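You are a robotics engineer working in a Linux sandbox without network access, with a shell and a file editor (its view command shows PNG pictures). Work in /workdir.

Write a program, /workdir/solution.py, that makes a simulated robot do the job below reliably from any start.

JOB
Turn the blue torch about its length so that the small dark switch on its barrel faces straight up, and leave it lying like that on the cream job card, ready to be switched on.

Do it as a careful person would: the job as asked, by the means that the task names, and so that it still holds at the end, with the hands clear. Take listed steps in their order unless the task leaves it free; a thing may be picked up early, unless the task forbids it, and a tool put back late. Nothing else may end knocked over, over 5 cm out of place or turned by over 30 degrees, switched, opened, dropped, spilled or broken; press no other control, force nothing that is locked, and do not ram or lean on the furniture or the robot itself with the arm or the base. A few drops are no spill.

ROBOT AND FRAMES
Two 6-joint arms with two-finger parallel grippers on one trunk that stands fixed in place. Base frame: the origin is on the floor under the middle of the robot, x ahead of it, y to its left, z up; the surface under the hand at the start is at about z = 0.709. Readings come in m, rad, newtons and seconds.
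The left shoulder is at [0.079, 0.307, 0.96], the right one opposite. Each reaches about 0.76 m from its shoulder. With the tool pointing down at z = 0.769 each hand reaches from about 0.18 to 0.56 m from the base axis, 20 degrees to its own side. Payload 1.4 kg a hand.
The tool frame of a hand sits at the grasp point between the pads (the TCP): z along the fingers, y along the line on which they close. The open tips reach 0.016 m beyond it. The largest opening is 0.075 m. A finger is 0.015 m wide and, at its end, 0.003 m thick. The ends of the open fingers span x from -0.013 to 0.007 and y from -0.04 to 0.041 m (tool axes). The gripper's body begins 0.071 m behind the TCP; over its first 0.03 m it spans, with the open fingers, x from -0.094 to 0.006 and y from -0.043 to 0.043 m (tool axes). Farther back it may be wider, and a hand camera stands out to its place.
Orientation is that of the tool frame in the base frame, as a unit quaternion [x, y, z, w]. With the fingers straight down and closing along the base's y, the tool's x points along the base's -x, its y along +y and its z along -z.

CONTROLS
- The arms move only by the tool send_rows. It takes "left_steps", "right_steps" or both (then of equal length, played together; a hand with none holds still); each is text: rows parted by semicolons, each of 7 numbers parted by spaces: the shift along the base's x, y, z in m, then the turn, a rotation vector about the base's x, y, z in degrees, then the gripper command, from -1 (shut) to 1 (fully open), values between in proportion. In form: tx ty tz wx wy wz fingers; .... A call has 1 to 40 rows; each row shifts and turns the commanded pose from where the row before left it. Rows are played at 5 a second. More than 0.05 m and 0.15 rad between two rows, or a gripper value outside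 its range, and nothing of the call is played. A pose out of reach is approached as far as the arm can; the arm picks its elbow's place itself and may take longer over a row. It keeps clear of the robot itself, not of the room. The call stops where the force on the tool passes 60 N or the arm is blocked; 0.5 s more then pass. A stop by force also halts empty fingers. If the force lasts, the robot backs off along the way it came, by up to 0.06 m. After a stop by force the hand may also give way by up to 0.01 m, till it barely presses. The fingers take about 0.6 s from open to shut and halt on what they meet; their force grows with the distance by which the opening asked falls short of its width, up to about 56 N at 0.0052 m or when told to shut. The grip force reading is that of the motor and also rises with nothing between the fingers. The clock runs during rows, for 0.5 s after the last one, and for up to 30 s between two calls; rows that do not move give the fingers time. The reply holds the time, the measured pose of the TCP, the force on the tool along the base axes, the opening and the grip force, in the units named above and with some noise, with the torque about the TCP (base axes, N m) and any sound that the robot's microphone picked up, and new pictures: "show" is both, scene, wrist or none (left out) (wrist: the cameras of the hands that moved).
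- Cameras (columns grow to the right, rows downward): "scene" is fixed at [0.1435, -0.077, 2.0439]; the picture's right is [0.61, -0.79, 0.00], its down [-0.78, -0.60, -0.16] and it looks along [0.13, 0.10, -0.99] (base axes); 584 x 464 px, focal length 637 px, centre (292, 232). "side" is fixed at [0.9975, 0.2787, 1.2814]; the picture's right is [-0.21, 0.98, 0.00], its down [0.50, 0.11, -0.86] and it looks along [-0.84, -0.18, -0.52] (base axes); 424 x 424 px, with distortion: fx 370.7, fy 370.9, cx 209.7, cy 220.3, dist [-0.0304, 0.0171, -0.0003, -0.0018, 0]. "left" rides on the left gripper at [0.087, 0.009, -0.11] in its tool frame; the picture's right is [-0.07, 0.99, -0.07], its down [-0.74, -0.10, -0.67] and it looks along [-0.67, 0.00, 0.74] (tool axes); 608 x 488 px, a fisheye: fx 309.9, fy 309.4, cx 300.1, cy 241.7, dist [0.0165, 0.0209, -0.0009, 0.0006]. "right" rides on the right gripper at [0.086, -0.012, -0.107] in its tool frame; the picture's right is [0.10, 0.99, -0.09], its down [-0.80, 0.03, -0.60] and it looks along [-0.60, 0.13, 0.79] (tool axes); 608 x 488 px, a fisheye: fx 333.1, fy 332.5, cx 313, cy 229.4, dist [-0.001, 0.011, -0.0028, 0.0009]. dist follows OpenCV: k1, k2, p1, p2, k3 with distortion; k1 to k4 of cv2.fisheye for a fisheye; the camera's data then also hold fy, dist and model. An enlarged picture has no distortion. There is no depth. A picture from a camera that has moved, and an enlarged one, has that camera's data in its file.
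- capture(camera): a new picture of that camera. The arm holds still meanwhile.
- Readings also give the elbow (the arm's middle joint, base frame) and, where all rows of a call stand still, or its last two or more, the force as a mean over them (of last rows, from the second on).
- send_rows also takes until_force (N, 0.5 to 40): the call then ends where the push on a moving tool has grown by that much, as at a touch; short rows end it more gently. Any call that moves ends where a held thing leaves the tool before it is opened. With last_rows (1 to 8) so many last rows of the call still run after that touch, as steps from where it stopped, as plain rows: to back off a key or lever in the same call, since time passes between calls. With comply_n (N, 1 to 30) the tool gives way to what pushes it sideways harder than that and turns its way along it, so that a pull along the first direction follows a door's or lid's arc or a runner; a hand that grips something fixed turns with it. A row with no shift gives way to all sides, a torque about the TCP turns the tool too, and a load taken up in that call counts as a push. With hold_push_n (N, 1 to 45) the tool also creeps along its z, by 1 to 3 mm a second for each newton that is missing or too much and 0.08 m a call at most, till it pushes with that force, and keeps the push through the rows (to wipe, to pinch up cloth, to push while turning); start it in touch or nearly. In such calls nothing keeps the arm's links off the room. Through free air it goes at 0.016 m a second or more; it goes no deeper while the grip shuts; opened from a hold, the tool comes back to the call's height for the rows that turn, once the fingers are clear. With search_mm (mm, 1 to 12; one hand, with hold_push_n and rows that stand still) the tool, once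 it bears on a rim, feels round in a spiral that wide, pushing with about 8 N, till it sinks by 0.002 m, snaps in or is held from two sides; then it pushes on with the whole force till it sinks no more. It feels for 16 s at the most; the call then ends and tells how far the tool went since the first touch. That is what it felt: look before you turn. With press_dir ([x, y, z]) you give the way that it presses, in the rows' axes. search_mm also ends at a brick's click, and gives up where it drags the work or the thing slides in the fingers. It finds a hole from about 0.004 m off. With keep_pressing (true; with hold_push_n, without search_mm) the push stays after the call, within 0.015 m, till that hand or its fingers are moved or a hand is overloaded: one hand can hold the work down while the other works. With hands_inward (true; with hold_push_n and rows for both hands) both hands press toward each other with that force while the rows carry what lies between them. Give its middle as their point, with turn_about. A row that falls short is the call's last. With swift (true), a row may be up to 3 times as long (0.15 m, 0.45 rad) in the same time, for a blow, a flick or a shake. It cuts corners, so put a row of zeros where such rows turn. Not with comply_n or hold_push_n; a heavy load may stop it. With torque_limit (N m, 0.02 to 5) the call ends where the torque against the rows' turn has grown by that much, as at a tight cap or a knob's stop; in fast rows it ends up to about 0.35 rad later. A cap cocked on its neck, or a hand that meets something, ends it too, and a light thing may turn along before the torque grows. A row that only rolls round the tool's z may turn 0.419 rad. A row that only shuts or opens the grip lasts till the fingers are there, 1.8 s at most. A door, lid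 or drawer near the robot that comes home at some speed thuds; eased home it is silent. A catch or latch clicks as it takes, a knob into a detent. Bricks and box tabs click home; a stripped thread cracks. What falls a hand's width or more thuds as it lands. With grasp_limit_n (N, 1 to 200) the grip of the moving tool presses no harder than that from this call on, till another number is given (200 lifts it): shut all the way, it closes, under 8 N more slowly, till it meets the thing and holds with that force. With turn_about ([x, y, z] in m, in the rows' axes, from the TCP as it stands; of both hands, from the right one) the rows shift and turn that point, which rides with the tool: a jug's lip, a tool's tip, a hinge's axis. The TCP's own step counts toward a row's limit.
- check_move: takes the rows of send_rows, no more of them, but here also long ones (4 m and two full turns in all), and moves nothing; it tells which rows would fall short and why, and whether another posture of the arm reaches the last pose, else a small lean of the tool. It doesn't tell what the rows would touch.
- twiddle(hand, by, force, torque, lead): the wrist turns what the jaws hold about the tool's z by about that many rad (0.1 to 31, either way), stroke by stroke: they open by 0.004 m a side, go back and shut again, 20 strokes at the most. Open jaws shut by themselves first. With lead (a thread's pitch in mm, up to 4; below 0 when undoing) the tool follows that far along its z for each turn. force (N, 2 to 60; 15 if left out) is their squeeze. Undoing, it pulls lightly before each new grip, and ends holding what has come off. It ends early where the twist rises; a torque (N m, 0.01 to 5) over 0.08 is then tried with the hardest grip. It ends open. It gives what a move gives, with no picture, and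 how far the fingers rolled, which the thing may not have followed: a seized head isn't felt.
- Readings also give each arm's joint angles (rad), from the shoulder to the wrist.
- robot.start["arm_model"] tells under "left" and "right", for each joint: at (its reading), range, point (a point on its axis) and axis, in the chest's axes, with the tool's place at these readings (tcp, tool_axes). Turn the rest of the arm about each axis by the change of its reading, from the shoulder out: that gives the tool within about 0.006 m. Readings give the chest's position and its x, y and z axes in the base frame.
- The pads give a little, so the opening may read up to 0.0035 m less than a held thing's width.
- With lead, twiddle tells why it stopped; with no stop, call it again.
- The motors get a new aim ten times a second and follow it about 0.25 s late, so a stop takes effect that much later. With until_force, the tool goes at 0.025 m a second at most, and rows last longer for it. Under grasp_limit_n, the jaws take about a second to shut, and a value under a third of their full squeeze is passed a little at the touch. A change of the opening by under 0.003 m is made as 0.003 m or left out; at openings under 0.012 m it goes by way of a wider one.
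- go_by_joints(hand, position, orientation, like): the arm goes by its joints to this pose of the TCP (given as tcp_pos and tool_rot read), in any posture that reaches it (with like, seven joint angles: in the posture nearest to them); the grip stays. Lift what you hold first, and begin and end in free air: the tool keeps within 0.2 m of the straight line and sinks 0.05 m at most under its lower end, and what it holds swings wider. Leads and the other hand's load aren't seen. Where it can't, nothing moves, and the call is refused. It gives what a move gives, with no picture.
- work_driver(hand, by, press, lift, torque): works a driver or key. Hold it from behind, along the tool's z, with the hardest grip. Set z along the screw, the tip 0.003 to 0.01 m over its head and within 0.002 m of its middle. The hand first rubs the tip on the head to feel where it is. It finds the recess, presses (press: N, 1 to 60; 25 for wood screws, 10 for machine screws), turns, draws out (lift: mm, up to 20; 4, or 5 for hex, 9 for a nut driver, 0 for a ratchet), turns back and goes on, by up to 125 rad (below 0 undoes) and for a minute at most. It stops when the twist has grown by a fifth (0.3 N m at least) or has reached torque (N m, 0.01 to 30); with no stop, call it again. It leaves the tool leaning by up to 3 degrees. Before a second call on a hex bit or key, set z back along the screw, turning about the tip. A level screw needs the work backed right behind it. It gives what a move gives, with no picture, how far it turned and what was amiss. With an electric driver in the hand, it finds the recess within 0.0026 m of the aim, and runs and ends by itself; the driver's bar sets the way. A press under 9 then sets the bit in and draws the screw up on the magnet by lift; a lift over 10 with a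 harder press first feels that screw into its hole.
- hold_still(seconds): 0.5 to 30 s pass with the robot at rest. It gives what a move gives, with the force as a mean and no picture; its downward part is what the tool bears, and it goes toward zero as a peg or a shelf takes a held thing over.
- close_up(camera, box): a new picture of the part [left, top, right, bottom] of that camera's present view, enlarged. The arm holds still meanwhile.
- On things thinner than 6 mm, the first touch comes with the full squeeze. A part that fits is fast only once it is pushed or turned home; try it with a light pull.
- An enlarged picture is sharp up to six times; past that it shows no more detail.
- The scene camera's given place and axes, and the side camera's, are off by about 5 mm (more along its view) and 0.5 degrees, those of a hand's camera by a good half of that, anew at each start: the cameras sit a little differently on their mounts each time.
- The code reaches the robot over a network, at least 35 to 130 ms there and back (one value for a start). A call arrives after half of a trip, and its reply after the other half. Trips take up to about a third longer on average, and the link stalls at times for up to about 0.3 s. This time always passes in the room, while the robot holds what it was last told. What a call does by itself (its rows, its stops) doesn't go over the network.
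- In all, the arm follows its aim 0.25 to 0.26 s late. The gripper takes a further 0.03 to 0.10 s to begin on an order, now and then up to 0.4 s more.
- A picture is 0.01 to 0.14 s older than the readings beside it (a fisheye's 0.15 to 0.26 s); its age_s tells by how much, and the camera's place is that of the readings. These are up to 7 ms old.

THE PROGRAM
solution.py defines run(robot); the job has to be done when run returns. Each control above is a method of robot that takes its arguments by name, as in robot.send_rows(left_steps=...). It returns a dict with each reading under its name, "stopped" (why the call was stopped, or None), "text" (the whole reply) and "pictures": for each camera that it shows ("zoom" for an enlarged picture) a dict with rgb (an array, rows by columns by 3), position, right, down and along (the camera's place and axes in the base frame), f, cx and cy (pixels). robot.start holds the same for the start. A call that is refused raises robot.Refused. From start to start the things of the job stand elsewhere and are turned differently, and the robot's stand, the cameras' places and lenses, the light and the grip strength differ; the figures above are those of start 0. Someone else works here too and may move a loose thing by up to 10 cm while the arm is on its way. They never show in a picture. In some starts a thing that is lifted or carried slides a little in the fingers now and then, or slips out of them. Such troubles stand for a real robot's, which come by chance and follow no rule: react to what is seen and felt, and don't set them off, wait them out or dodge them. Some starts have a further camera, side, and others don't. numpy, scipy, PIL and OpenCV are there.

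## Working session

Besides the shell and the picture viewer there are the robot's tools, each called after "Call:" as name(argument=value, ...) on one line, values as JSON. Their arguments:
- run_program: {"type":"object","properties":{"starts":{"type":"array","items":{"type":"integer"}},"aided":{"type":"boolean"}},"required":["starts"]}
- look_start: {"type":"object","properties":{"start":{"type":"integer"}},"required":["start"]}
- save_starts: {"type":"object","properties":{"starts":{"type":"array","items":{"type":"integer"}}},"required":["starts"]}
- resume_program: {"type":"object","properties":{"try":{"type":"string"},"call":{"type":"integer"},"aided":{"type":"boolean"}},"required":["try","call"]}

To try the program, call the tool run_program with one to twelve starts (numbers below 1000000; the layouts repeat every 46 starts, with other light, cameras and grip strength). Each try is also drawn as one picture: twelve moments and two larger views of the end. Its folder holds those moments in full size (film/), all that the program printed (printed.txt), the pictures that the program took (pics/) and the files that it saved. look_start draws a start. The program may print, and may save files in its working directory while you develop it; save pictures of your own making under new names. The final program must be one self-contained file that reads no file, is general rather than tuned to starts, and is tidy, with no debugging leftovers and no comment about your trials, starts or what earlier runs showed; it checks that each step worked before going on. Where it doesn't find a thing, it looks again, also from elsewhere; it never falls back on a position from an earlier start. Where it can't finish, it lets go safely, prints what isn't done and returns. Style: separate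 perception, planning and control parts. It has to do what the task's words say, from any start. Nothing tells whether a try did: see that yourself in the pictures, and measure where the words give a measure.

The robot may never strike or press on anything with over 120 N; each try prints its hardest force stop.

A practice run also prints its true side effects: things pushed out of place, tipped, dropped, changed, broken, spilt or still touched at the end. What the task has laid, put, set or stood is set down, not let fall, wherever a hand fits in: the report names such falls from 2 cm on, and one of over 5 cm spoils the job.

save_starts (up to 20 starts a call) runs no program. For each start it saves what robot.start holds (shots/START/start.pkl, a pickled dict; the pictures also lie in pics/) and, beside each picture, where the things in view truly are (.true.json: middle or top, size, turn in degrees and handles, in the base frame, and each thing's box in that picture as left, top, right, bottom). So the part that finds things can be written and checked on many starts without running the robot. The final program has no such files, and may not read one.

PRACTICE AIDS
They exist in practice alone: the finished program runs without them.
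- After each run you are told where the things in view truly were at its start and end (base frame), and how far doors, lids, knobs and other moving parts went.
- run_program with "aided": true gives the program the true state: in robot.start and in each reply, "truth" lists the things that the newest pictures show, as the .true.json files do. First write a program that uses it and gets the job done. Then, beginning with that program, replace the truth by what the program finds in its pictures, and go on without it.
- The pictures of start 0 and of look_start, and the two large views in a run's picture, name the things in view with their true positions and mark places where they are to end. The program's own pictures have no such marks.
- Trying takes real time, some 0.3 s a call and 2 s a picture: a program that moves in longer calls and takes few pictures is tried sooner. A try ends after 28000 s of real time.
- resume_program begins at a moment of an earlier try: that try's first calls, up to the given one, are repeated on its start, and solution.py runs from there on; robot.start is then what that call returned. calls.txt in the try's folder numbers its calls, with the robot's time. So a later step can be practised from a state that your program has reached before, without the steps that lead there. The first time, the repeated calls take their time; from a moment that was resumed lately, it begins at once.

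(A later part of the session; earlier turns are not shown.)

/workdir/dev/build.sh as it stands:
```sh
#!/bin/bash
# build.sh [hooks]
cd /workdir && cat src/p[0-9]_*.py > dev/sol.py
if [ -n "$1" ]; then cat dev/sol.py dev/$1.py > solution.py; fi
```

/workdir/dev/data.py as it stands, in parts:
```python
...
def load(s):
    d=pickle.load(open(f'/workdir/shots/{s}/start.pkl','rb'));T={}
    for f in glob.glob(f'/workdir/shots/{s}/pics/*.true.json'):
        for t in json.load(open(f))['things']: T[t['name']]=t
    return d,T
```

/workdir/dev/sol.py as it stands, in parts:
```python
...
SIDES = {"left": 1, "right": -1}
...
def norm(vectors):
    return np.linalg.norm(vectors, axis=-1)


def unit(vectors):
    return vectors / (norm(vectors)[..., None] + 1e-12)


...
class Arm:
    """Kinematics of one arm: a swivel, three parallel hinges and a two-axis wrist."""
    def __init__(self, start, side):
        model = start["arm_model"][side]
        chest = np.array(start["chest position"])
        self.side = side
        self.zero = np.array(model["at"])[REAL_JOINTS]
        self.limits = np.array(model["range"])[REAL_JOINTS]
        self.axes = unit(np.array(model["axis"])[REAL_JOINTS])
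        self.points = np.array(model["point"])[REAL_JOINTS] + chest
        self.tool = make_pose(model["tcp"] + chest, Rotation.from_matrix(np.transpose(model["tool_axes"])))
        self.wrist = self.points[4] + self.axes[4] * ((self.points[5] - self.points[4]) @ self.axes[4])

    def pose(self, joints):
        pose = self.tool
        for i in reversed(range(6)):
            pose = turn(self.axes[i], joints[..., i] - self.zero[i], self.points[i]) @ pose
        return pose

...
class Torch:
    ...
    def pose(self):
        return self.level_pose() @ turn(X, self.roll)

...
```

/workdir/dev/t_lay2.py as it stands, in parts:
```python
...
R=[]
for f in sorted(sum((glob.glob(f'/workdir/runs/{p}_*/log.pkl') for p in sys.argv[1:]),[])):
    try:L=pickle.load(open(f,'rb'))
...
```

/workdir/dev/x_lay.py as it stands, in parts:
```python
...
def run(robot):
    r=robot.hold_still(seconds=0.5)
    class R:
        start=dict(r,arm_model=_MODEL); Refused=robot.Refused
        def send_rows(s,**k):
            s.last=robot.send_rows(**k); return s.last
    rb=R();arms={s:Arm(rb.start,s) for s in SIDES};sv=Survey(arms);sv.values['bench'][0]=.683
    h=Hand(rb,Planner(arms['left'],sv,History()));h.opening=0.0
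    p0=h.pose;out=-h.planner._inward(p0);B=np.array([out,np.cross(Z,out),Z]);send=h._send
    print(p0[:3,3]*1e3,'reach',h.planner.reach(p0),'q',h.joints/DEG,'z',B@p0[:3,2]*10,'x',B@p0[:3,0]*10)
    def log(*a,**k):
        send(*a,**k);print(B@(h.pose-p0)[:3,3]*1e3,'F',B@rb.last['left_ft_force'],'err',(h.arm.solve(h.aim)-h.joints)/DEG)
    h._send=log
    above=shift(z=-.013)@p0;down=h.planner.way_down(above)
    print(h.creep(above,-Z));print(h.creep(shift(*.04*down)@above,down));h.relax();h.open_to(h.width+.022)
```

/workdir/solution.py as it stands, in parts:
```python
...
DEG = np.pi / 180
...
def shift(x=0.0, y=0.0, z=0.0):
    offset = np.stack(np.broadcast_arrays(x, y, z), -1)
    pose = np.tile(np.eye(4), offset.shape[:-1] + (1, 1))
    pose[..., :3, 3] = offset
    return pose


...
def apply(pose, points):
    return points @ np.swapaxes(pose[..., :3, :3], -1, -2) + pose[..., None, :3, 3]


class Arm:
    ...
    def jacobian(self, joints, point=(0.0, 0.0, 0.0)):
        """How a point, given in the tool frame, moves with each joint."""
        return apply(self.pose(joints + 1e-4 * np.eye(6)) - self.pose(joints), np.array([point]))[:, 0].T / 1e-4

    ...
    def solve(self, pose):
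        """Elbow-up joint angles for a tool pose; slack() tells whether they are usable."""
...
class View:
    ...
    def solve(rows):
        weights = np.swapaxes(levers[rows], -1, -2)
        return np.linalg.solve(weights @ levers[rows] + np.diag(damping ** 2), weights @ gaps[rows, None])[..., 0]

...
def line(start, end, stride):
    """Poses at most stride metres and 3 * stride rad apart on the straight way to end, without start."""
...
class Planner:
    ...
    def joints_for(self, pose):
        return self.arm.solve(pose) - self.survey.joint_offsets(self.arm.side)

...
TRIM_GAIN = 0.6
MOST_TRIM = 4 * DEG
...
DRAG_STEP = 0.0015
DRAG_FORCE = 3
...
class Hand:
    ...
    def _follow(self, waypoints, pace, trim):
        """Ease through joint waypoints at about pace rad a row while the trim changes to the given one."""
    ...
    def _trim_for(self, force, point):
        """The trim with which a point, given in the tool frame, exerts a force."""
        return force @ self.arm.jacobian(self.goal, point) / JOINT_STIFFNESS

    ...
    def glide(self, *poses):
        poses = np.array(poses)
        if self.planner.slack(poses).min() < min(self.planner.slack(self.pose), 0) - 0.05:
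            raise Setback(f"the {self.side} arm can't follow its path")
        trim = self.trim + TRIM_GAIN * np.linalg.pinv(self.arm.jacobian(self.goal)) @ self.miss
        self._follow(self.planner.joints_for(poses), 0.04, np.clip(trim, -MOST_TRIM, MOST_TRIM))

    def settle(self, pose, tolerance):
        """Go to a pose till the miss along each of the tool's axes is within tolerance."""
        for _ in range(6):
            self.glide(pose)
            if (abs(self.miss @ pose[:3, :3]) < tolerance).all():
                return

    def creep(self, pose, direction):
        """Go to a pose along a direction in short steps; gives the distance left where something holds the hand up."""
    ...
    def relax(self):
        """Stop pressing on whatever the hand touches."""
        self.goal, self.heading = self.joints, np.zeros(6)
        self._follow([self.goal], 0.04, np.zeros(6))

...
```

```bash
cd /workdir/dev && cat > t_jump.py <<'E'
import glob,pickle,sys,re
from sol import *
np.set_printoptions(precision=1,suppress=True,linewidth=220)
R=[]
for f in sorted(sum((glob.glob(f'/workdir/runs/{p}_*/log.pkl') for p in sys.argv[2:]),[])):
    try:L=pickle.load(open(f,'rb'))
    except Exception: continue
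    if 'arm_model' not in L['start']: continue
    arms={s:Arm(L['start'],s) for s in SIDES};M=L['moves']
    for i,m in enumerate(M):
        if 'relax' in m['by'] and 'drag' in M[i-1]['by'] and 'chock' in M[i-1]['by']+['chock'*('creep' in M[max(k for k in range(i) if 'drag' not in M[k]['by'])]['by'])]:
            j=i-1
            while 'drag' in M[j]['by']: j-=1
            if i-j<3: continue
            a=arms[m['side']];p0=M[j]['pose'];out=unit((p0[:3,3]-a.points[0])*[1,1,0])
            way=unit((M[i-1]['pose']-p0)[:3,3]*[1,1,0]);B=np.array([way,np.cross(Z,way),Z])
            path=np.array([B@(x['pose']-p0)[:3,3] for x in M[j:i]])*1e3
            aim=np.array([B@(a.pose(x['aims'][-1])-a.pose(x['q1']))[:3,3] for x in M[j:i]])*1e3
            F=np.array([B@x['F'] for x in M[j:i]]);k=min(i+4,len(M)-1)
            cm=B@np.subtract(M[k]['card']['centre'],M[j]['card']['centre'])*1e3 if M[j].get('card') else np.full(3,np.nan)
            R.append(dict(run=f.split('/')[3],t=m['clock'],reach=norm((p0[:3,3]-a.points[0])[:2]),path=path,aim=aim,F=F,cm=cm,out=way@out,jump=np.diff(path[:,0])[-1],zout=p0[:3,2]@out))
print(len(R));o=np.array([r['out'] for r in R]);J=np.array([r['jump'] for r in R]);C=np.array([r['cm'][0] for r in R]);T=np.array([r['path'][-1,0] for r in R])
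for lo,hi in ((-1.1,-.7),(-.7,-.2),(-.2,.3),(.3,.7),(.7,.9),(.9,1.1)):
    k=(o>lo)&(o<=hi)
    if k.any():print(lo,hi,k.sum(),'last step',np.percentile(J[k],[50,90,100]),'total',np.percentile(T[k],[50,90,100]),'card',np.nanpercentile(C[k],[50,90,100]))
for r in sorted(R,key=lambda r:-r['jump'])[:int(sys.argv[1])]:
    print(r['run'],r['t'],'reach %.2f out %.2f zout %.2f'%(r['reach'],r['out'],r['zout']),'card',r['cm'])
    for n in ('path','aim','F'): print(' ',n,r[n][:,0],' z',r[n][:,2])
E
python t_jump.py 6 02[89] '03?' '04?' 2>&1 | grep -v Warn
```

```text
298
-1.1 -0.7 76 last step [2.  3.4 5. ] total [13.4 16.5 19. ] card [ 3.3  8.1 11.9]
-0.7 -0.2 41 last step [ 2.   3.8 12.2] total [13.1 17.1 20.7] card [ 4.   7.7 13.9]
-0.2 0.3 49 last step [ 1.3 10.6 19. ] total [14.3 20.9 25. ] card [ 5.4 16.1 23.7]
0.3 0.7 54 last step [1.6 2.8 5.6] total [12.6 15.6 21.9] card [ 3.5  6.6 12.9]
0.7 0.9 34 last step [1.4 4.1 6.1] total [13.2 17.  23.1] card [ 3.3  8.9 13. ]
0.9 1.1 44 last step [1.8 3.1 4.1] total [13.1 16.7 19. ] card [ 4.2  7.4 10. ]
029_start30 233.1 reach 0.62 out 0.12 zout 0.57 card [13.   3.2  0. ]
  path [ 0.   3.5  3.1  3.4  3.5  3.7  4.   4.3  4.9  5.3  5.9 25. ]  z [ 0.  -2.6 -2.5 -2.3 -2.4 -2.3 -2.3 -2.1 -2.4 -2.3 -2.2 -1.9]
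  aim [ 0.8  2.7  2.7  3.   4.1  6.   8.4 11.6 15.2 19.3 23.7  9.8]  z [12.8 -5.7 -5.5 -5.5 -5.2 -5.1 -4.8 -4.9 -4.3 -3.9 -3.7 -3.7]
  F [-0.8 -0.7 -0.5 -1.5 -0.9 -1.4 -2.1 -2.2 -3.2 -3.3 -3.3 -1.6]  z [-0.6  4.   3.   3.3  1.9  2.5  2.1  3.7  4.   5.1  4.4  1.9]
028_start30 212.3 reach 0.61 out 0.15 zout 0.57 card [11.2  2.   0. ]
  path [ 0.   1.3  1.9  2.7  2.7  3.1  3.5  3.9  4.  21.5]  z [ 0.  -1.4 -1.4 -1.2 -0.9 -1.  -1.3 -1.2 -1.4 -0.6]
  aim [ 3.3  6.9  7.2  7.8  9.5 11.8 14.6 18.  22.4 10. ]  z [12.4 -7.6 -7.4 -7.3 -7.3 -7.  -6.6 -6.7 -6.3 -7. ]
  F [ 0.8 -0.8 -0.2 -1.3 -0.4 -1.8 -2.  -1.8 -2.6 -2.2]  z [-0.2  2.4  1.4  3.   3.5  3.5  4.8  5.1  2.   2.8]
030_start79 504.2 reach 0.61 out 0.01 zout 0.47 card [ 6.  -0.9  0. ]
  path [ 0.   2.4  2.8  3.3  3.4  3.6  3.9  4.3  4.7 18.6]  z [ 0.  -1.6 -1.3 -1.2 -1.2 -1.1 -1.2 -1.1 -1.2 -0.8]
  aim [ 1.3  5.6  5.3  5.4  6.4  8.2 10.5 13.3 16.9  7.5]  z [  4.2 -12.9 -12.9 -12.7 -12.4 -12.3 -12.  -11.2 -10.2  -9.8]
  F [ 1.3  0.9 -1.5 -1.1 -1.3 -2.6 -2.9 -2.7 -2.9  0.5]  z [0.1 2.8 3.6 3.9 3.8 4.  4.4 3.5 4.8 2.4]
030_start79 148.3 reach 0.62 out 0.00 zout 0.50 card [ 9.5 -0.1  0. ]
  path [ 0.   3.2  3.4  3.7  4.   4.2  4.3  4.7  5.8 18.1]  z [ 0.  -2.5 -2.4 -2.2 -2.2 -2.4 -2.4 -2.1 -2.1 -2.6]
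  aim [ 2.5  6.1  5.8  6.1  7.   8.7 11.2 14.2 17.1  8.7]  z [  7.1 -12.  -11.8 -11.8 -11.7 -11.4 -11.2 -11.3 -10.5  -9.2]
  F [ 1.4 -0.9 -1.8 -1.5 -1.7 -1.2 -2.6 -3.1 -3.7  0.5]  z [0.7 3.4 3.2 4.1 3.8 5.  4.  2.7 2.1 3.6]
028_start35 305.4 reach 0.60 out -0.33 zout 0.42 card [ 1.6 -1.1  0. ]
  path [ 0.   2.9  2.9  3.   3.6  4.   4.4  4.8  6.1  7.9 20.1]  z [ 0.  -1.1 -1.  -0.9 -0.7 -0.6 -0.2 -0.3 -0.3 -0.3 -0.2]
  aim [-3.5  4.5  5.   6.   6.7  8.  10.  13.  15.7 17.9  9.3]  z [  6.4 -11.  -10.1  -8.6  -6.2  -3.7  -2.   -1.9  -2.   -2.   -2.1]
  F [-1.8 -1.7 -1.4  0.5  1.2  2.5 -1.8 -5.5 -3.  -4.9  0.2]  z [0.2 3.5 2.5 2.5 1.3 1.1 0.6 0.8 1.2 1.7 1.5]
028_start35 775.5 reach 0.60 out -0.15 zout 0.40 card [0. 0. 0.]
  path [ 0.   2.7  3.6  4.5  4.8  5.   5.4  6.3  7.6 18.4]  z [ 0.  -3.1 -2.9 -2.8 -2.9 -2.6 -2.7 -2.6 -2.8 -1.9]
  aim [-1.6  3.9  3.6  3.6  4.1  5.3  7.   9.  11.   3.5]  z [  6.3 -12.  -11.2 -10.3  -8.2  -6.   -3.9  -4.2  -4.1  -5.1]
  F [-1.3  3.8 -1.3 -1.8  2.  -5.2 -3.1 -2.9 -2.1  0.3]  z [-2.3  3.3  2.   1.9  1.9 -0.5  0.4  1.2  1.   0.6]
```

```bash
cd /workdir/dev && md5sum ../solution.py && python - <<'E'
s=open('x_lay.py').read()
s=s[:s.index("    print(p0[:3,3]*1e3")]+'''
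    LOG=[]
    def log(*a,**k):
        send(*a,**k);LOG.append([*(B@(h.pose-p0)[:3,3]*1e3),*(B@rb.last['left_ft_force'])])
    h._send=log
    way=np.array([np.cos(-27*DEG),np.sin(-27*DEG),0]);B=np.array([way,np.cross(Z,way),Z])
    point=np.linalg.solve(p0,[*(p0[:3,3]+.03*np.array([np.cos(106*DEG),np.sin(106*DEG),0])-.022*Z),1])[:3]
    def drag(start,end,share):
        trim=h.trim+h._trim_for(DRAG_FORCE*(0.3*way-Z),point)
        give=h.arm.jacobian(h.goal,point)@h._trim_for(way,point);slope=max(give[2],0)/(give@way)
        for pose in [start,*line(start,end,DRAG_STEP)]:
            h._follow([h.planner.joints_for(pose)],0.04,trim)
            lag=apply(pose-h.pose,point[None])[0]
            if (end-pose)[:3,3]@way+lag@way<0: break
            error=h.planner.joints_for(shift(z=-lag[2]+share*slope*(lag@way))@pose)-h.joints
            trim=np.clip(trim+TRIM_GAIN*error,-2*MOST_TRIM,2*MOST_TRIM)
        return slope
    for share in (0,1,0,1,0.5,1.5):
        start,end=shift(*np.outer(way,[-.036,-.018]))@shift(z=-.018)@p0
        h.glide(shift(z=.015)@h.pose);h.settle(shift(z=.015)@start,.002);h.creep(shift(z=.001)@start,-Z);LOG.clear()
        sl=drag(start,end,share);L=np.array(LOG);h.relax()
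        print('share',share,'slope %.2f'%sl);print(' x',L[:,0]+36);print(' z',L[:,2]);print(' Fx',L[:,3]);print(' Fz',L[:,5])
'''
open('x_drag.py','w').write(s)
E
./build.sh x_drag
```

```text
e5086b079da047d29cc6e4b2cd0775a7  ../solution.py
```

Call:
resume_program(try="045_start64300", call=664)

```text
start 64300: the program ran to its end; ended at 997 s after 142 calls; force stops 0; side effects: torch is still touched; picture: runs/050_start64300/film.png
truly, at the start (base frame, m): torch middle [0.34, 0.151, 0.702], turned -173.0 degrees; job card middle [0.435, 0.024, 0.683], turned -116.0 degrees; shaft blank middle [0.539, -0.178, 0.841], turned -174.0 degrees; shaft blank middle [0.549, -0.164, 0.847], turned -176.0 degrees; dark green tray middle [0.349, 0.218, 0.697], turned -173.0 degrees; shaft blank middle [0.574, -0.188, 0.852], turned 7.0 degrees; shaft blank middle [0.569, -0.2, 0.855], turned 5.0 degrees; shaft blank middle [0.589, -0.156, 0.854], turned -171.0 degrees; shaft blank middle [0.337, 0.171, 0.69], turned -82.0 degrees; shaft blank middle [0.587, -0.197, 0.847], turned 3.0 degrees; shaft blank middle [0.598, -0.187, 0.845], turned -3.0 degrees; shaft blank middle [0.605, -0.206, 0.847], turned 2.0 degrees; shaft blank middle [0.612, -0.221, 0.848], turned -6.0 degrees; dog thumb screw middle [0.448, -0.304, 0.688], turned to 0.0 degrees (shut 0.0, open 810.0); driving dog middle [0.418, -0.321, 0.688], turned -151.0 degrees; shaft blank middle [0.635, -0.188, 0.842], turned -4.0 degrees
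truly, at the end (base frame, m): torch middle [0.407, 0.029, 0.705], turned 106.0 degrees; job card middle [0.47, -0.01, 0.683], turned -108.0 degrees; shaft blank middle [0.337, 0.171, 0.69], turned -82.0 degrees; dark green tray middle [0.349, 0.218, 0.697], turned -173.0 degrees; yellow gauge case lid middle [0.644, 0.084, 0.709], turned to -0.0 degrees (shut 0.0, open 110.0); yellow gauge case middle [0.643, 0.085, 0.694], turned -153.0 degrees; master shaft middle [0.643, 0.085, 0.69], turned 118.0 degrees; shaft blank middle [0.6, -0.114, 0.841], turned 93.0 degrees; shaft blank middle [0.549, -0.164, 0.847], turned -176.0 degrees; shaft blank middle [0.539, -0.178, 0.841], turned -174.0 degrees; shaft blank middle [0.589, -0.156, 0.854], turned -171.0 degrees; shaft blank middle [0.635, -0.12, 0.841], turned 95.0 degrees; shaft blank middle [0.633, -0.127, 0.847], turned 94.0 degrees; shaft blank middle [0.676, -0.1, 0.841], turned 95.0 degrees; dog thumb screw middle [0.448, -0.304, 0.688], turned to 0.0 degrees (shut 0.0, open 810.0); shaft blank middle [0.635, -0.188, 0.842], turned -4.0 degrees
truly, parts that move: dog thumb screw turns from 0 (shut) to 810 (open) degrees: 0 at the start, 0 to 0 on the way, 0 at the end; yellow gauge case lid turns from 0 (shut) to 110 (open) degrees: -0 at the start, -0 to -0 on the way, -0 at the end; feed handwheel turns from -720 (shut) to 720 (open) degrees: 0 at the start, 0 to 0 on the way, 0 at the end; infeed lever turns from 0 (shut) to 50 (open) degrees: 0 at the start, 0 to 0 on the way, 0 at the end; feed rate knob turns from 0 (shut) to 180 (open) degrees: 0 at the start, 0 to 0 on the way, 0 at the end
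share 0 slope 0.36
 x [-3.9 -2.9  0.4  0.8  1.   2.3  3.4  4.2  6.2  7.8  8.2 10.6 11.  11.1]
 z [-18.7 -18.5 -18.7 -18.5 -18.6 -18.9 -18.6 -18.3 -18.8 -18.5 -18.6 -18.6 -18.7 -18.7]
 Fx [ -5.   -6.8  -7.2  -7.8  -8.6  -8.9  -9.7  -9.3 -11.1 -10.3 -13.  -10.7 -13.8 -13.9]
 Fz [ 7.6  8.9  9.7 10.3 10.9 12.4  9.7 12.7 14.5 15.  15.4 17.2 17.2 17.6]
share 1 slope 0.36
 x [-5.3 -5.1 -2.  11.9 13.1 13.4 13.3 13.4 13.5 13.7 13.8 15.2 15.5 15.7]
 z [-18.4 -18.4 -18.4 -17.5 -17.4 -17.4 -17.6 -17.7 -17.9 -18.1 -18.2 -18.5 -18.3 -18.4]
 Fx [-6.  -6.6 -5.3 -6.1 -3.3 -2.  -3.6 -2.9 -2.  -2.6 -2.9 -4.  -4.  -4.9]
 Fz [7.1 8.5 7.6 4.5 4.3 3.9 2.9 5.1 5.4 5.9 5.5 6.5 5.3 8. ]
share 0 slope 0.36
 x [-1.7 -1.2 -0.5  2.  13.3 14.8 13.8 12.8 12.  12.  12.  12.2 14.3 14.9]
 z [-18.1 -18.1 -18.3 -18.2 -17.4 -17.4 -17.5 -17.9 -17.9 -17.9 -17.9 -17.9 -18.1 -18.2]
 Fx [-4.6 -4.9 -6.8 -6.5 -3.2 -1.4 -1.5 -2.2 -3.5 -2.1 -2.4 -3.2 -4.2 -5.1]
 Fz [5.  6.  8.  7.4 4.1 1.7 2.8 2.6 3.4 2.6 1.9 3.1 2.5 3.4]
share 1 slope 0.36
 x [-5.  -1.2 -0.9  2.2  2.4  2.5  2.9  4.6  5.8 27.3]
 z [-18.9 -18.7 -18.8 -18.4 -18.5 -18.6 -18.5 -18.2 -18.1 -14.3]
 Fx [-7.7 -7.2 -8.4 -4.7 -6.8 -8.4 -7.  -7.7 -7.9 -5.4]
 Fz [11.3  8.8 10.7  7.8 11.1 11.1  9.1  7.   8.2  2.5]
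share 0.5 slope 0.36
 x [ 2.8  5.3  5.9  6.2  6.2  6.4  7.2  9.2 11.9 12.4 13.5 16.3 17.6 17.9]
 z [-17.9 -17.8 -17.9 -17.9 -17.9 -18.2 -18.2 -18.1 -18.  -18.2 -17.9 -17.9 -17.8 -18. ]
 Fx [-2.3 -2.9 -2.8 -2.9 -4.3 -3.8 -5.5 -4.7 -3.  -4.7 -3.4 -2.  -3.1 -4.3]
 Fz [5.3 5.4 4.7 3.9 3.1 4.3 4.1 4.4 4.  4.4 5.  3.3 4.4 5.6]
share 1.5 slope 0.36
 x [-0.5 -0.3  0.2  5.7  5.8  6.   6.1  8.5 15.6 15.6 15.6 16.3 16.3 16.5]
 z [-18.1 -18.2 -18.7 -18.2 -18.2 -18.3 -18.3 -17.9 -17.9 -17.9 -18.  -18.2 -18.2 -18.3]
 Fx [-2.  -4.6 -6.9 -4.2 -4.  -3.8 -5.6 -5.  -4.1 -1.  -3.7 -5.1 -4.4 -5.1]
 Fz [6.1 6.5 7.6 6.2 4.6 6.7 4.6 5.6 3.7 4.3 3.7 5.  5.7 6.7]
```

```bash
cd /workdir && cp dev/solution_045.py solution.py && md5sum solution.py; cat runs/$(ls runs | tail -1)/printed.txt
```

```text
e5086b079da047d29cc6e4b2cd0775a7  solution.py
share 0 slope 0.36
 x [-3.9 -2.9  0.4  0.8  1.   2.3  3.4  4.2  6.2  7.8  8.2 10.6 11.  11.1]
 z [-18.7 -18.5 -18.7 -18.5 -18.6 -18.9 -18.6 -18.3 -18.8 -18.5 -18.6 -18.6 -18.7 -18.7]
 Fx [ -5.   -6.8  -7.2  -7.8  -8.6  -8.9  -9.7  -9.3 -11.1 -10.3 -13.  -10.7 -13.8 -13.9]
 Fz [ 7.6  8.9  9.7 10.3 10.9 12.4  9.7 12.7 14.5 15.  15.4 17.2 17.2 17.6]
share 1 slope 0.36
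 x [-5.3 -5.1 -2.  11.9 13.1 13.4 13.3 13.4 13.5 13.7 13.8 15.2 15.5 15.7]
 z [-18.4 -18.4 -18.4 -17.5 -17.4 -17.4 -17.6 -17.7 -17.9 -18.1 -18.2 -18.5 -18.3 -18.4]
 Fx [-6.  -6.6 -5.3 -6.1 -3.3 -2.  -3.6 -2.9 -2.  -2.6 -2.9 -4.  -4.  -4.9]
 Fz [7.1 8.5 7.6 4.5 4.3 3.9 2.9 5.1 5.4 5.9 5.5 6.5 5.3 8. ]
share 0 slope 0.36
 x [-1.7 -1.2 -0.5  2.  13.3 14.8 13.8 12.8 12.  12.  12.  12.2 14.3 14.9]
 z [-18.1 -18.1 -18.3 -18.2 -17.4 -17.4 -17.5 -17.9 -17.9 -17.9 -17.9 -17.9 -18.1 -18.2]
 Fx [-4.6 -4.9 -6.8 -6.5 -3.2 -1.4 -1.5 -2.2 -3.5 -2.1 -2.4 -3.2 -4.2 -5.1]
 Fz [5.  6.  8.  7.4 4.1 1.7 2.8 2.6 3.4 2.6 1.9 3.1 2.5 3.4]
share 1 slope 0.36
 x [-5.  -1.2 -0.9  2.2  2.4  2.5  2.9  4.6  5.8 27.3]
 z [-18.9 -18.7 -18.8 -18.4 -18.5 -18.6 -18.5 -18.2 -18.1 -14.3]
 Fx [-7.7 -7.2 -8.4 -4.7 -6.8 -8.4 -7.  -7.7 -7.9 -5.4]
 Fz [11.3  8.8 10.7  7.8 11.1 11.1  9.1  7.   8.2  2.5]
share 0.5 slope 0.36
 x [ 2.8  5.3  5.9  6.2  6.2  6.4  7.2  9.2 11.9 12.4 13.5 16.3 17.6 17.9]
 z [-17.9 -17.8 -17.9 -17.9 -17.9 -18.2 -18.2 -18.1 -18.  -18.2 -17.9 -17.9 -17.8 -18. ]
 Fx [-2.3 -2.9 -2.8 -2.9 -4.3 -3.8 -5.5 -4.7 -3.  -4.7 -3.4 -2.  -3.1 -4.3]
 Fz [5.3 5.4 4.7 3.9 3.1 4.3 4.1 4.4 4.  4.4 5.  3.3 4.4 5.6]
share 1.5 slope 0.36
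 x [-0.5 -0.3  0.2  5.7  5.8  6.   6.1  8.5 15.6 15.6 15.6 16.3 16.3 16.5]
 z [-18.1 -18.2 -18.7 -18.2 -18.2 -18.3 -18.3 -17.9 -17.9 -17.9 -18.  -18.2 -18.2 -18.3]
 Fx [-2.  -4.6 -6.9 -4.2 -4.  -3.8 -5.6 -5.  -4.1 -1.  -3.7 -5.1 -4.4 -5.1]
 Fz [6.1 6.5 7.6 6.2 4.6 6.7 4.6 5.6 3.7 4.3 3.7 5.  5.7 6.7]
```

```bash
cd /workdir && md5sum solution.py dev/solution_045.py && wc -l solution.py src/*.py && cat dev/t_end41.py && cat dev/t_diff.py && ls
```

```text
e5086b079da047d29cc6e4b2cd0775a7  solution.py
e5086b079da047d29cc6e4b2cd0775a7  dev/solution_045.py
  1647 solution.py
   132 src/p0_geometry.py
   603 src/p1_perception.py
   331 src/p2_planning.py
   185 src/p3_control.py
   396 src/p4_job.py
  3294 total
import sys,glob,json,cv2
from sol import *
END={84:([0.428,0.023,0.703],0),4638:([0.416,0.032,0.703],0),46025:([0.248,-0.244,0.741],0),103:([0.445,-0.068,0.701],0),2327:([0.38,-0.073,0.725],0),50:([0.343,-0.211,0.733],0),9205:([0.454,0.018,0.804],0),58:([0.47,-0.035,0.724],0),460026:([0.47,-0.083,0.789],0),87:([0.6,-0.088,0.747],0),92042:([0.32,-0.113,0.826],0),85:([0.544,0.553,0.809],0)}
ims=[]
for s,(c,yaw) in END.items():
    F=sorted(glob.glob(f'/workdir/runs/041_start{s}/pics/*.png'),key=lambda f:int(f.split('/')[-1].split('_')[0]))
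    f=F[-1];J=json.load(open(f[:-3]+'json'));im=cv2.imread(f);cam=f.split('_')[-1][:-4]
    V=View(cam,dict(J,rgb=im[...,::-1].copy()));c=np.array(c)
    t=find_torch(V,c[2]-.023,USUAL_LENGTH)
    L=USUAL_LENGTH*norm(V.pose[:3,3]-c)/norm(V.pose[:3,3]-t.centre);t=find_torch(V,c[2]-.023,L)
    print(s,f.split('/')[-1],'roll %.1f'%(switch_roll(switch_evidence(V,t))/DEG),'L %.3f'%L)
    p=V.project(t.centre);k=400/(0.25/V.pixel_size(c));M=np.array([[k,0,200-k*p[0]],[0,k,200-k*p[1]]])
    o=cv2.warpAffine(im,M,(400,400),flags=cv2.INTER_CUBIC)
    for q in V.project(t.axis_points([.34,.37,.57,.6,.63])+Z*.096*L): cv2.circle(o,tuple((M@[*q,1]).round().astype(int)),1,(0,0,255),-1)
    cv2.putText(o,f'{s} {cam}',(5,20),0,.7,(0,255,255),2);ims.append(o)
while len(ims)%4: ims.append(ims[0]*0)
cv2.imwrite('d.png',np.vstack([np.hstack(ims[i:i+4]) for i in range(0,len(ims),4)]))
import sys,glob,cv2,numpy as np
ims=[]
for run in sys.argv[1:]:
  for d in sorted(glob.glob(f'/workdir/runs/{run}_start*')):
    F=sorted(glob.glob(d+'/pics/*scene.png'),key=lambda f:int(f.split('/')[-1].split('_')[0]))
    a,b=(cv2.GaussianBlur(cv2.imread(f),(0,0),1).astype(float) for f in (F[1],F[-1]))
    b*=np.median(a,(0,1))/np.median(b,(0,1))
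    diff=abs(a-b).max(2)
    o=(a*0.9).astype(np.uint8); o[diff>22]=(0,255,255)
    o=cv2.resize(o,(300,240),interpolation=cv2.INTER_AREA)
    cv2.putText(o,d.split('/')[-1],(5,18),0,.5,(255,255,255),2);ims.append(o)
n=6 if len(ims)>12 else 4
while len(ims)%n: ims.append(ims[0]*0)
cv2.imwrite('/workdir/dev/d.png',np.vstack([np.hstack(ims[i:i+n]) for i in range(0,len(ims),n)]))
dev
pics
runs
shots
solution.py
src
start0
```

```bash
cd /workdir && cat src/p4_job.py
```

```text
# ======================================================================
# The job
# ======================================================================

SURVEY_VIEWS = 6
MOST_ROUNDS = MOST_CHOCKS + 30
MOST_SETBACKS_IN_A_ROW = 12
ROUNDS_PER_OVERVIEW = 4
CRAMPED_REACH = 0.26
CHOCK_STROKE = np.array([-0.012, 0.009])
CHOCK_WATCH = 0.0045
CARD_GIVE = 0.0012
CARD_SLIDE = 0.01
CARD_TWIST = 4 * DEG
ROLL_TOLERANCE = FLAT / 4
SETTLING_TIME = 20


class Job:
    def __init__(self, robot):
        self.robot = robot
        arms = {side: Arm(robot.start, side) for side in SIDES}
        self.survey = Survey(arms)
        self.history = History()
        self.hands = {side: Hand(robot, Planner(arm, self.survey, self.history)) for side, arm in arms.items()}
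        self.fixed_cameras = [camera for camera in ("scene", "side") if camera in robot.start["pictures"]]
        self.calibrated, self.handicaps = set(), Counter()
        self.hand = self.hands["right"]
        self.torch = self.card = self.overview = None
        self.switch_seen = False

    # ---- looking

    def view(self, camera):
        picture = self.robot.capture(camera=camera)["pictures"][camera]
        view = View(camera, picture, self.hands[camera].joints if camera in SIDES else None)
        view.pose = self.survey.camera_pose(view)
        return view

    def park(self):
        for hand in self.hands.values():
            if abs(hand.joints - hand.planner.lookouts()[0]).max() > 0.1:
                hand.travel(hand.planner.lookouts()[0])

    def look_around(self):
        """Views from the fixed cameras, then from one lookout after another."""
        self.park()
        self.overview = self.view("scene")
        yield self.overview
        yield from map(self.view, self.fixed_cameras[1:])
        for hand in sorted(self.hands.values(), key=lambda hand: hand.side not in self.calibrated):
            for lookout in hand.planner.lookouts():
                hand.travel(lookout)
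                yield from map(self.view, [hand.side, "scene"])
            self.park()

    def first_look(self):
        """Find card, torch and obstacles well enough to choose an arm."""
        self.survey.start_over()
        self.calibrated.clear()
        for count, view in enumerate(self.look_around(), 1):
            self.survey.add(view)
            cameras = {seen.camera for seen in self.survey.views_of("card")}
            if count >= len(self.fixed_cameras) and len(cameras) >= 2 and self.survey.thing("torch"):
                break
        if not (self.survey.thing("card") and self.survey.thing("torch")):
            raise Setback("torch and card were not both found")
        self.adopt_survey()
        self.park()

    def look_again(self):
        torch_seen = card_seen = self.switch_seen = False
        for view in self.look_around():
            torch_seen = self.switch_seen or self.spot_torch(view) or torch_seen
            card_seen = card_seen or self.spot_card(view)
            if torch_seen and card_seen and (self.switch_seen or not self.switch_up()):
                break
        if not (torch_seen and card_seen):
            raise Setback(f"the {'card' if torch_seen else 'torch'} is not to be seen")
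        self.map_obstacles()
        self.park()

    def calibrate(self, hand):
        """Learn where this hand truly is from views of the card in several postures."""
        earlier, good = [hand.joints], 0
        while good < SURVEY_VIEWS and len(earlier) <= 2 * SURVEY_VIEWS:
            card, torch = self.survey.thing("card"), self.survey.thing("torch")
            earlier.append(hand.planner.viewpoint(card, torch, earlier, 0.11 if good else 0.16))
            hand.travel(earlier[-1])
            view = self.view(hand.side)
            useful = self.survey.add(view)
            if view in self.survey.views_of("card"):
                good += 1
            else:
                good += useful / 2
                self.survey.add(self.view("scene"))
        if good < SURVEY_VIEWS / 2:
            raise Setback(f"the {hand.side} hand's camera did not see the card")
        self.calibrated.add(hand.side)
        if len(self.calibrated) == 1:
            self.adopt_survey()
        else:
            self.look_again()

    def adopt_survey(self):
        self.card = self.survey.thing("card")
        self.note_torch(self.survey.thing("torch"), self.survey.views_of("torch"))
        self.map_obstacles()

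    def map_obstacles(self):
        self.overview.pose = self.survey.camera_pose(self.overview)
        obstacles = Obstacles(self.overview, self.card, self.torch)
        for hand in self.hands.values():
            hand.planner.obstacles = obstacles

    def note_torch(self, torch, views):
        """Take a new torch pose. A switch that doesn't show is where it was reckoned to be, or else underneath."""
        evidence = sum(switch_evidence(view, torch) for view in views)
        roll = switch_roll(evidence)
        self.switch_seen = roll is not None
        if roll is None:
            roll = self.torch.roll if self.torch else nearest_rest(np.angle(evidence @ np.exp(1j * ROLLS)))
            if np.interp(wrap(roll), ROLLS, evidence) < -0.3:
                roll = BEST_REST + np.copysign(4 * FLAT, wrap(roll - BEST_REST))
        self.torch = replace(torch, roll=wrap(roll))

    def spot_torch(self, view):
        """Find the lying torch in a view; tells whether it was there."""
        torch = track_torch(view, self.torch) if view.camera in self.calibrated else None
        torch = torch or find_torch(view, self.survey.bench, self.survey.length)
        if torch:
            eye = view.pose[:3, 3]
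            lowest = self.survey.bench + RESTING_HEIGHT * torch.length
            height = np.clip(torch.centre[2], lowest - 0.003, lowest + RIM_HEIGHT)
            centre = eye + (torch.centre - eye) * (height - eye[2]) / (torch.centre[2] - eye[2])
            self.note_torch(torch, [view])
            self.torch = replace(self.torch, centre=centre)
        return torch is not None

    def spot_card(self, view):
        """Find the card in a view; tells whether it was there. Small shifts count as the robot's own doing."""
        corners, whole = find_card(view, self.survey.bench, self.card.size, 0.08)
        found = corners is not None and norm(corners.mean(0) - self.card.centre) < 0.25
        found = found and (whole or view.camera in self.fixed_cameras)
        if found and self.card.margin(corners).min() < -0.012:
            card = replace(Card.between(corners), size=self.card.size)
        elif (card := track_card(view, self.card)) and view.camera not in self.calibrated:
            return True
        if card:
            move = np.append((card.centre - self.card.centre)[:2], wrap(2 * (card.yaw - self.card.yaw)) / 2)
            self.history.card_drift += move * (norm(move[:2]) < 0.025)
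            self.card = replace(card, yaw=self.card.yaw + move[2])
        return found or card is not None

    def watch_load(self, hold):
        """Look whether the torch has slid in the fingers or the card has moved; gives the hold as it is now."""
        self.torch = reckoned = Torch.at(self.hand.pose @ np.linalg.inv(hold), self.torch.length)
        self.check_grip()
        view = self.view(self.hand.side)
        end_on = abs(unit(view.pose[:3, 3] - reckoned.centre) @ reckoned.pose()[:3, 0]) > np.cos(15 * DEG)
        if not end_on and (torch := track_torch(view, reckoned, 0.7)):
            self.note_torch(torch, [view])
        if not self.spot_card(view):
            any(self.spot_card(self.view(camera)) for camera in self.fixed_cameras)
        return hold if self.torch.is_near(reckoned, 0.007) else np.linalg.solve(self.torch.pose(), self.hand.pose)

    def on_card(self):
        return self.history.laid_down and self.card.margin(self.torch.axis_points([0.45, 0.7])).min() > 0

    def switch_up(self):
        return abs(self.torch.roll) < ROLL_TOLERANCE

    def at_best_rest(self):
        centred = self.on_card() and self.card.margin(self.torch.axis_points([0.3])).min() > 0.015
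        return centred and abs(self.torch.roll - BEST_REST) < ROLL_TOLERANCE

    # ---- handling

    def use(self, hand):
        if hand is not self.hand:
            self.park()
            self.hand = hand
        if hand.side not in self.calibrated:
            self.calibrate(hand)

    def choose_hand(self):
        """Use the hand with the best grasp. Hands that will work at the card are calibrated while it is bare."""
        def cost(hand):
            grasps = hand.planner.grasps(self.torch, self.card)
            if not grasps:
                return 1000 + hand.planner.reach(self.torch.pose())
            if hand.side in self.calibrated:
                return grasps[0].cost + self.handicaps[hand.side] + (hand is not self.hand)
            return grasps[0].cost + (100 if self.on_card() else 4)

        if not self.calibrated:
            nearest, other = sorted(self.hands.values(), key=lambda hand: hand.planner.reach(self.card.pose()))
            self.use(nearest)
            if nearest.planner.reach(self.card.pose()) < CRAMPED_REACH:
                self.use(other)
        while (hand := min(self.hands.values(), key=cost)).side not in self.calibrated:
            self.use(hand)
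        self.use(hand)

    def choose_grasp(self):
        """The best grasp that passes the robot's own check. Better ones that fail it count against the hand."""
        grasps = self.hand.planner.grasps(self.torch, self.card)
        for grasp in grasps:
            pose = self.torch.level_pose() @ grasp.pose
            if self.hand.can_reach([hover(pose), pose]):
                self.handicaps[self.hand.side] = grasp.cost - grasps[0].cost
                return grasp
        self.handicaps[self.hand.side] += 200
        raise Setback("no grasp on the torch is within reach")

    def choose_placement(self, hold, height):
        for placement in self.hand.planner.placements(hold, self.torch, self.card, 60):
            way = line(self.torch.pose(), shift(z=height) @ placement.pose, 0.03) @ hold
            if self.hand.planner.passable(way) and self.hand.can_reach([*way, placement.pose @ hold]):
                return placement, way
        raise Setback("no place for the torch is within reach")

    def hover_over_torch(self):
        """Gives a grasp once the hand, from just above it, sees the torch lie as the grasp assumes."""
        for _ in range(4):
            grasp, expected = self.choose_grasp(), self.torch
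            pose = expected.level_pose() @ grasp.pose
            self.hand.travel(self.hand.planner.joints_for(hover(pose)))
            if not self.spot_torch(self.view(self.hand.side)):
                self.hand.planner.shunned_poses.append(pose)
                break
            if self.torch.is_near(expected, 0.012):
                return grasp
        raise Setback("the torch was not seen where it had been")

    def pick(self):
        """Gives the hand's pose in the frame of the torch that it now holds."""
        hand, grasp, failures = self.hand, self.hover_over_torch(), self.history.failed_grasps
        kind, diameter = (grasp.part, grasp.lean), 2 * grasp.part.radius * self.torch.length
        roomy = hand.planner.lies_open(self.torch, self.card)
        hand.open_to(diameter + (0.012 if roomy and failures[kind] % 2 == 0 else 0.003))
        clear = grasp.depth + diameter / 2
        hand.settle(raised(self.torch.level_pose() @ grasp.pose, clear + 0.012), (0.004, 0.002, 0.004))
        expected = self.torch
        if not self.spot_torch(self.view(hand.side)) or norm(self.torch.centre - expected.centre) > 0.01:
            raise Setback("the torch is not under the fingers")

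        aside = 0.0025 * (0, 1, -1)[failures[kind] % 3]
        pose = raised(self.torch.level_pose() @ grasp.pose @ shift(y=aside), hand.standoff)
        failures[kind] += 1
        hand.settle(raised(pose, clear + 0.002), (0.004, 0.0008, 0.004))
        left = hand.creep(pose, -upward(pose))
        if roomy and left < grasp.depth:
            hand.back_off(left)
        if grasp.depth - left < grasp.part.least_depth:
            raise Setback("the fingers did not get down round the torch")
        hand.shut()
        if not 0.85 < hand.width / diameter < 1.05:
            self.unclasp()
            raise Setback("the fingers did not close on the torch")
        failures[kind] -= 1
        pitch = RESTING_PITCH if self.on_card() else self.torch.pitch
        self.torch = replace(self.torch, pitch=pitch, roll=nearest_rest(self.torch.roll))
        return np.linalg.solve(self.torch.pose(), hand.pose)

    def holding(self):
        return self.hand.opening == 0 and self.hand.width > 0.1 * self.torch.length

    def check_grip(self):
        if not self.holding():
            raise Setback("the torch has left the fingers")

    def slide_card_back(self):
        """Undo some of the card's drift by sliding the gripped torch, and the card under it, the other way."""
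        drift, yaw = self.history.card_drift[:2], self.history.card_drift[2]
        twist = turn(Z, -np.clip(yaw, -CARD_TWIST, CARD_TWIST), self.hand.pose[:3, 3])
        end = shift(*-CARD_SLIDE * unit(drift)) @ twist @ self.hand.pose
        if norm(drift) > CARD_SLIDE and np.isfinite(self.hand.planner.effort(end)):
            self.hand.drag(self.hand.pose, end, np.zeros(3))
            self.hand.relax()

    def carry(self, hold):
        """Bring the torch over its placement; gives the placement and the hold."""
        hand, height = self.hand, CARRY_HEIGHT
        if self.on_card():
            height = TURN_HEIGHT
            self.slide_card_back()
        level = self.survey.bench + RESTING_HEIGHT * self.torch.length + height
        lifted = shift(z=np.clip(level - self.torch.centre[2], 0.01, height)) @ hand.pose
        if self.on_card():
            hand.lift_off()
        hand.settle(lifted, 0.003)
        hold = self.watch_load(hold)
        for _ in range(4):
            placement, way = self.choose_placement(hold, height)
            card, carried = self.card, hold
            for pose in way:
                hand.glide(pose)
                self.check_grip()
            hold = self.watch_load(hold)
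            if norm(self.card.landmarks() - card.landmarks()).max() < 0.008 and abs(hold - carried).max() < 0.1:
                return replace(placement, pose=self.card.pose() @ np.linalg.solve(card.pose(), placement.pose)), hold
        return placement, hold

    def lay(self, placement, hold):
        self.history.rests_in_a_row += 1
        above = shift(z=0.007) @ placement.pose @ hold
        down = self.hand.planner.way_down(above)
        if self.hand.creep(above, -Z) < 0.002 and self.hand.creep(shift(*0.04 * down) @ above, down) < 0.002:
            raise Setback("the torch did not come down on the card")

    def chock(self, placement, hold, level):
        """Stand the torch's heel on the bench beside the card and slide it on till the card is seen to give way."""
        hand, heel, inward = self.hand, HEEL[None] * self.torch.length, self.card.inward(placement.edge)
        at_edge, margins = shift(z=level - self.survey.bench) @ placement.pose @ hold, []

        def card_gives_way():
            if (at_edge - hand.pose)[:3, 3] @ inward < CHOCK_WATCH:
                if card := track_card(self.view(hand.side), self.card):
                    margins.extend(card.margin(apply(placement.pose, heel)))
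            return len(margins) > 1 and margins[0] - margins[-1] > CARD_GIVE

        self.history.chocks[hand.side, placement.edge] += 1
        self.history.rests_in_a_row = 0
        start, end = shift(*np.outer(inward, CHOCK_STROKE)) @ at_edge
        hand.glide(shift(z=TURN_HEIGHT) @ start)
        hand.creep(shift(z=0.001) @ start, -Z)
        hand.drag(start, end, apply(np.linalg.inv(hold), heel)[0], card_gives_way)

    def put_down(self, hold):
        level = self.torch.centre[2] - RESTING_HEIGHT * self.torch.length
        placement, hold = self.carry(hold)
        if placement.edge:
            self.chock(placement, hold, min(level, self.survey.bench + 0.008))
        else:
            self.lay(placement, hold)
        self.torch = Torch.at(self.hand.pose @ np.linalg.inv(hold), self.torch.length)
        self.unclasp()
        self.withdraw()
        view = self.view(self.hand.side)
        if not all([self.spot_card(view), self.spot_torch(view)]):
            raise Setback("the torch was not seen lying on the card")
        if placement.edge and not self.switch_up():
            self.history.note_topple(placement, self.torch.roll)

    def unclasp(self):
        self.hand.relax()
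        self.hand.open_to(self.hand.width + 0.022)

    def withdraw(self):
        """Set down what the hand still holds, and lift it clear with open fingers."""
        hand = self.hand
        if self.holding():
            down = hand.planner.way_down(hand.pose)
            hand.creep(shift(*down * (self.survey.bench - hand.pose[2, 3]) / down[2]) @ hand.pose, down)
            self.unclasp()
        if hand.opening < FULL_OPENING:
            hand.glide(*hand.planner.way_up(hand.pose))
            hand.open_to(FULL_OPENING)

    def do(self):
        """Gives None when the job is seen to be done, else what is missing."""
        look_due, setbacks = True, 0
        for count in range(MOST_ROUNDS):
            try:
                if not self.torch:
                    self.withdraw()
                    self.first_look()
                elif look_due or count % ROUNDS_PER_OVERVIEW == 0:
                    self.withdraw()
                    if self.switch_up():
                        self.robot.hold_still(seconds=SETTLING_TIME)
                    self.look_again()
                    if self.on_card() and self.switch_seen and self.switch_up():
                        return None
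                if self.on_card() and self.history.spent >= (1 if self.at_best_rest() else 1.2):
                    break
                self.choose_hand()
                self.put_down(self.pick())
                look_due, setbacks = self.switch_up() or not self.on_card(), 0
            except (Setback, self.robot.Refused) as setback:
                print(f"Setback: {setback}.")
                look_due, setbacks = True, setbacks + 1
                if setbacks >= MOST_SETBACKS_IN_A_ROW:
                    break
                if not self.history.laid_down and (not self.calibrated or setbacks % 5 == 0):
                    self.torch = None
        with suppress(Setback, self.robot.Refused):
            self.withdraw()
            self.park()
        return "the switch does not face straight up" if self.on_card() else "the torch is not lying on the card"


def run(robot):
    problem = Job(robot).do()
    print(f"Not done: {problem}." if problem else "The torch lies on the card with its switch straight up.")
```

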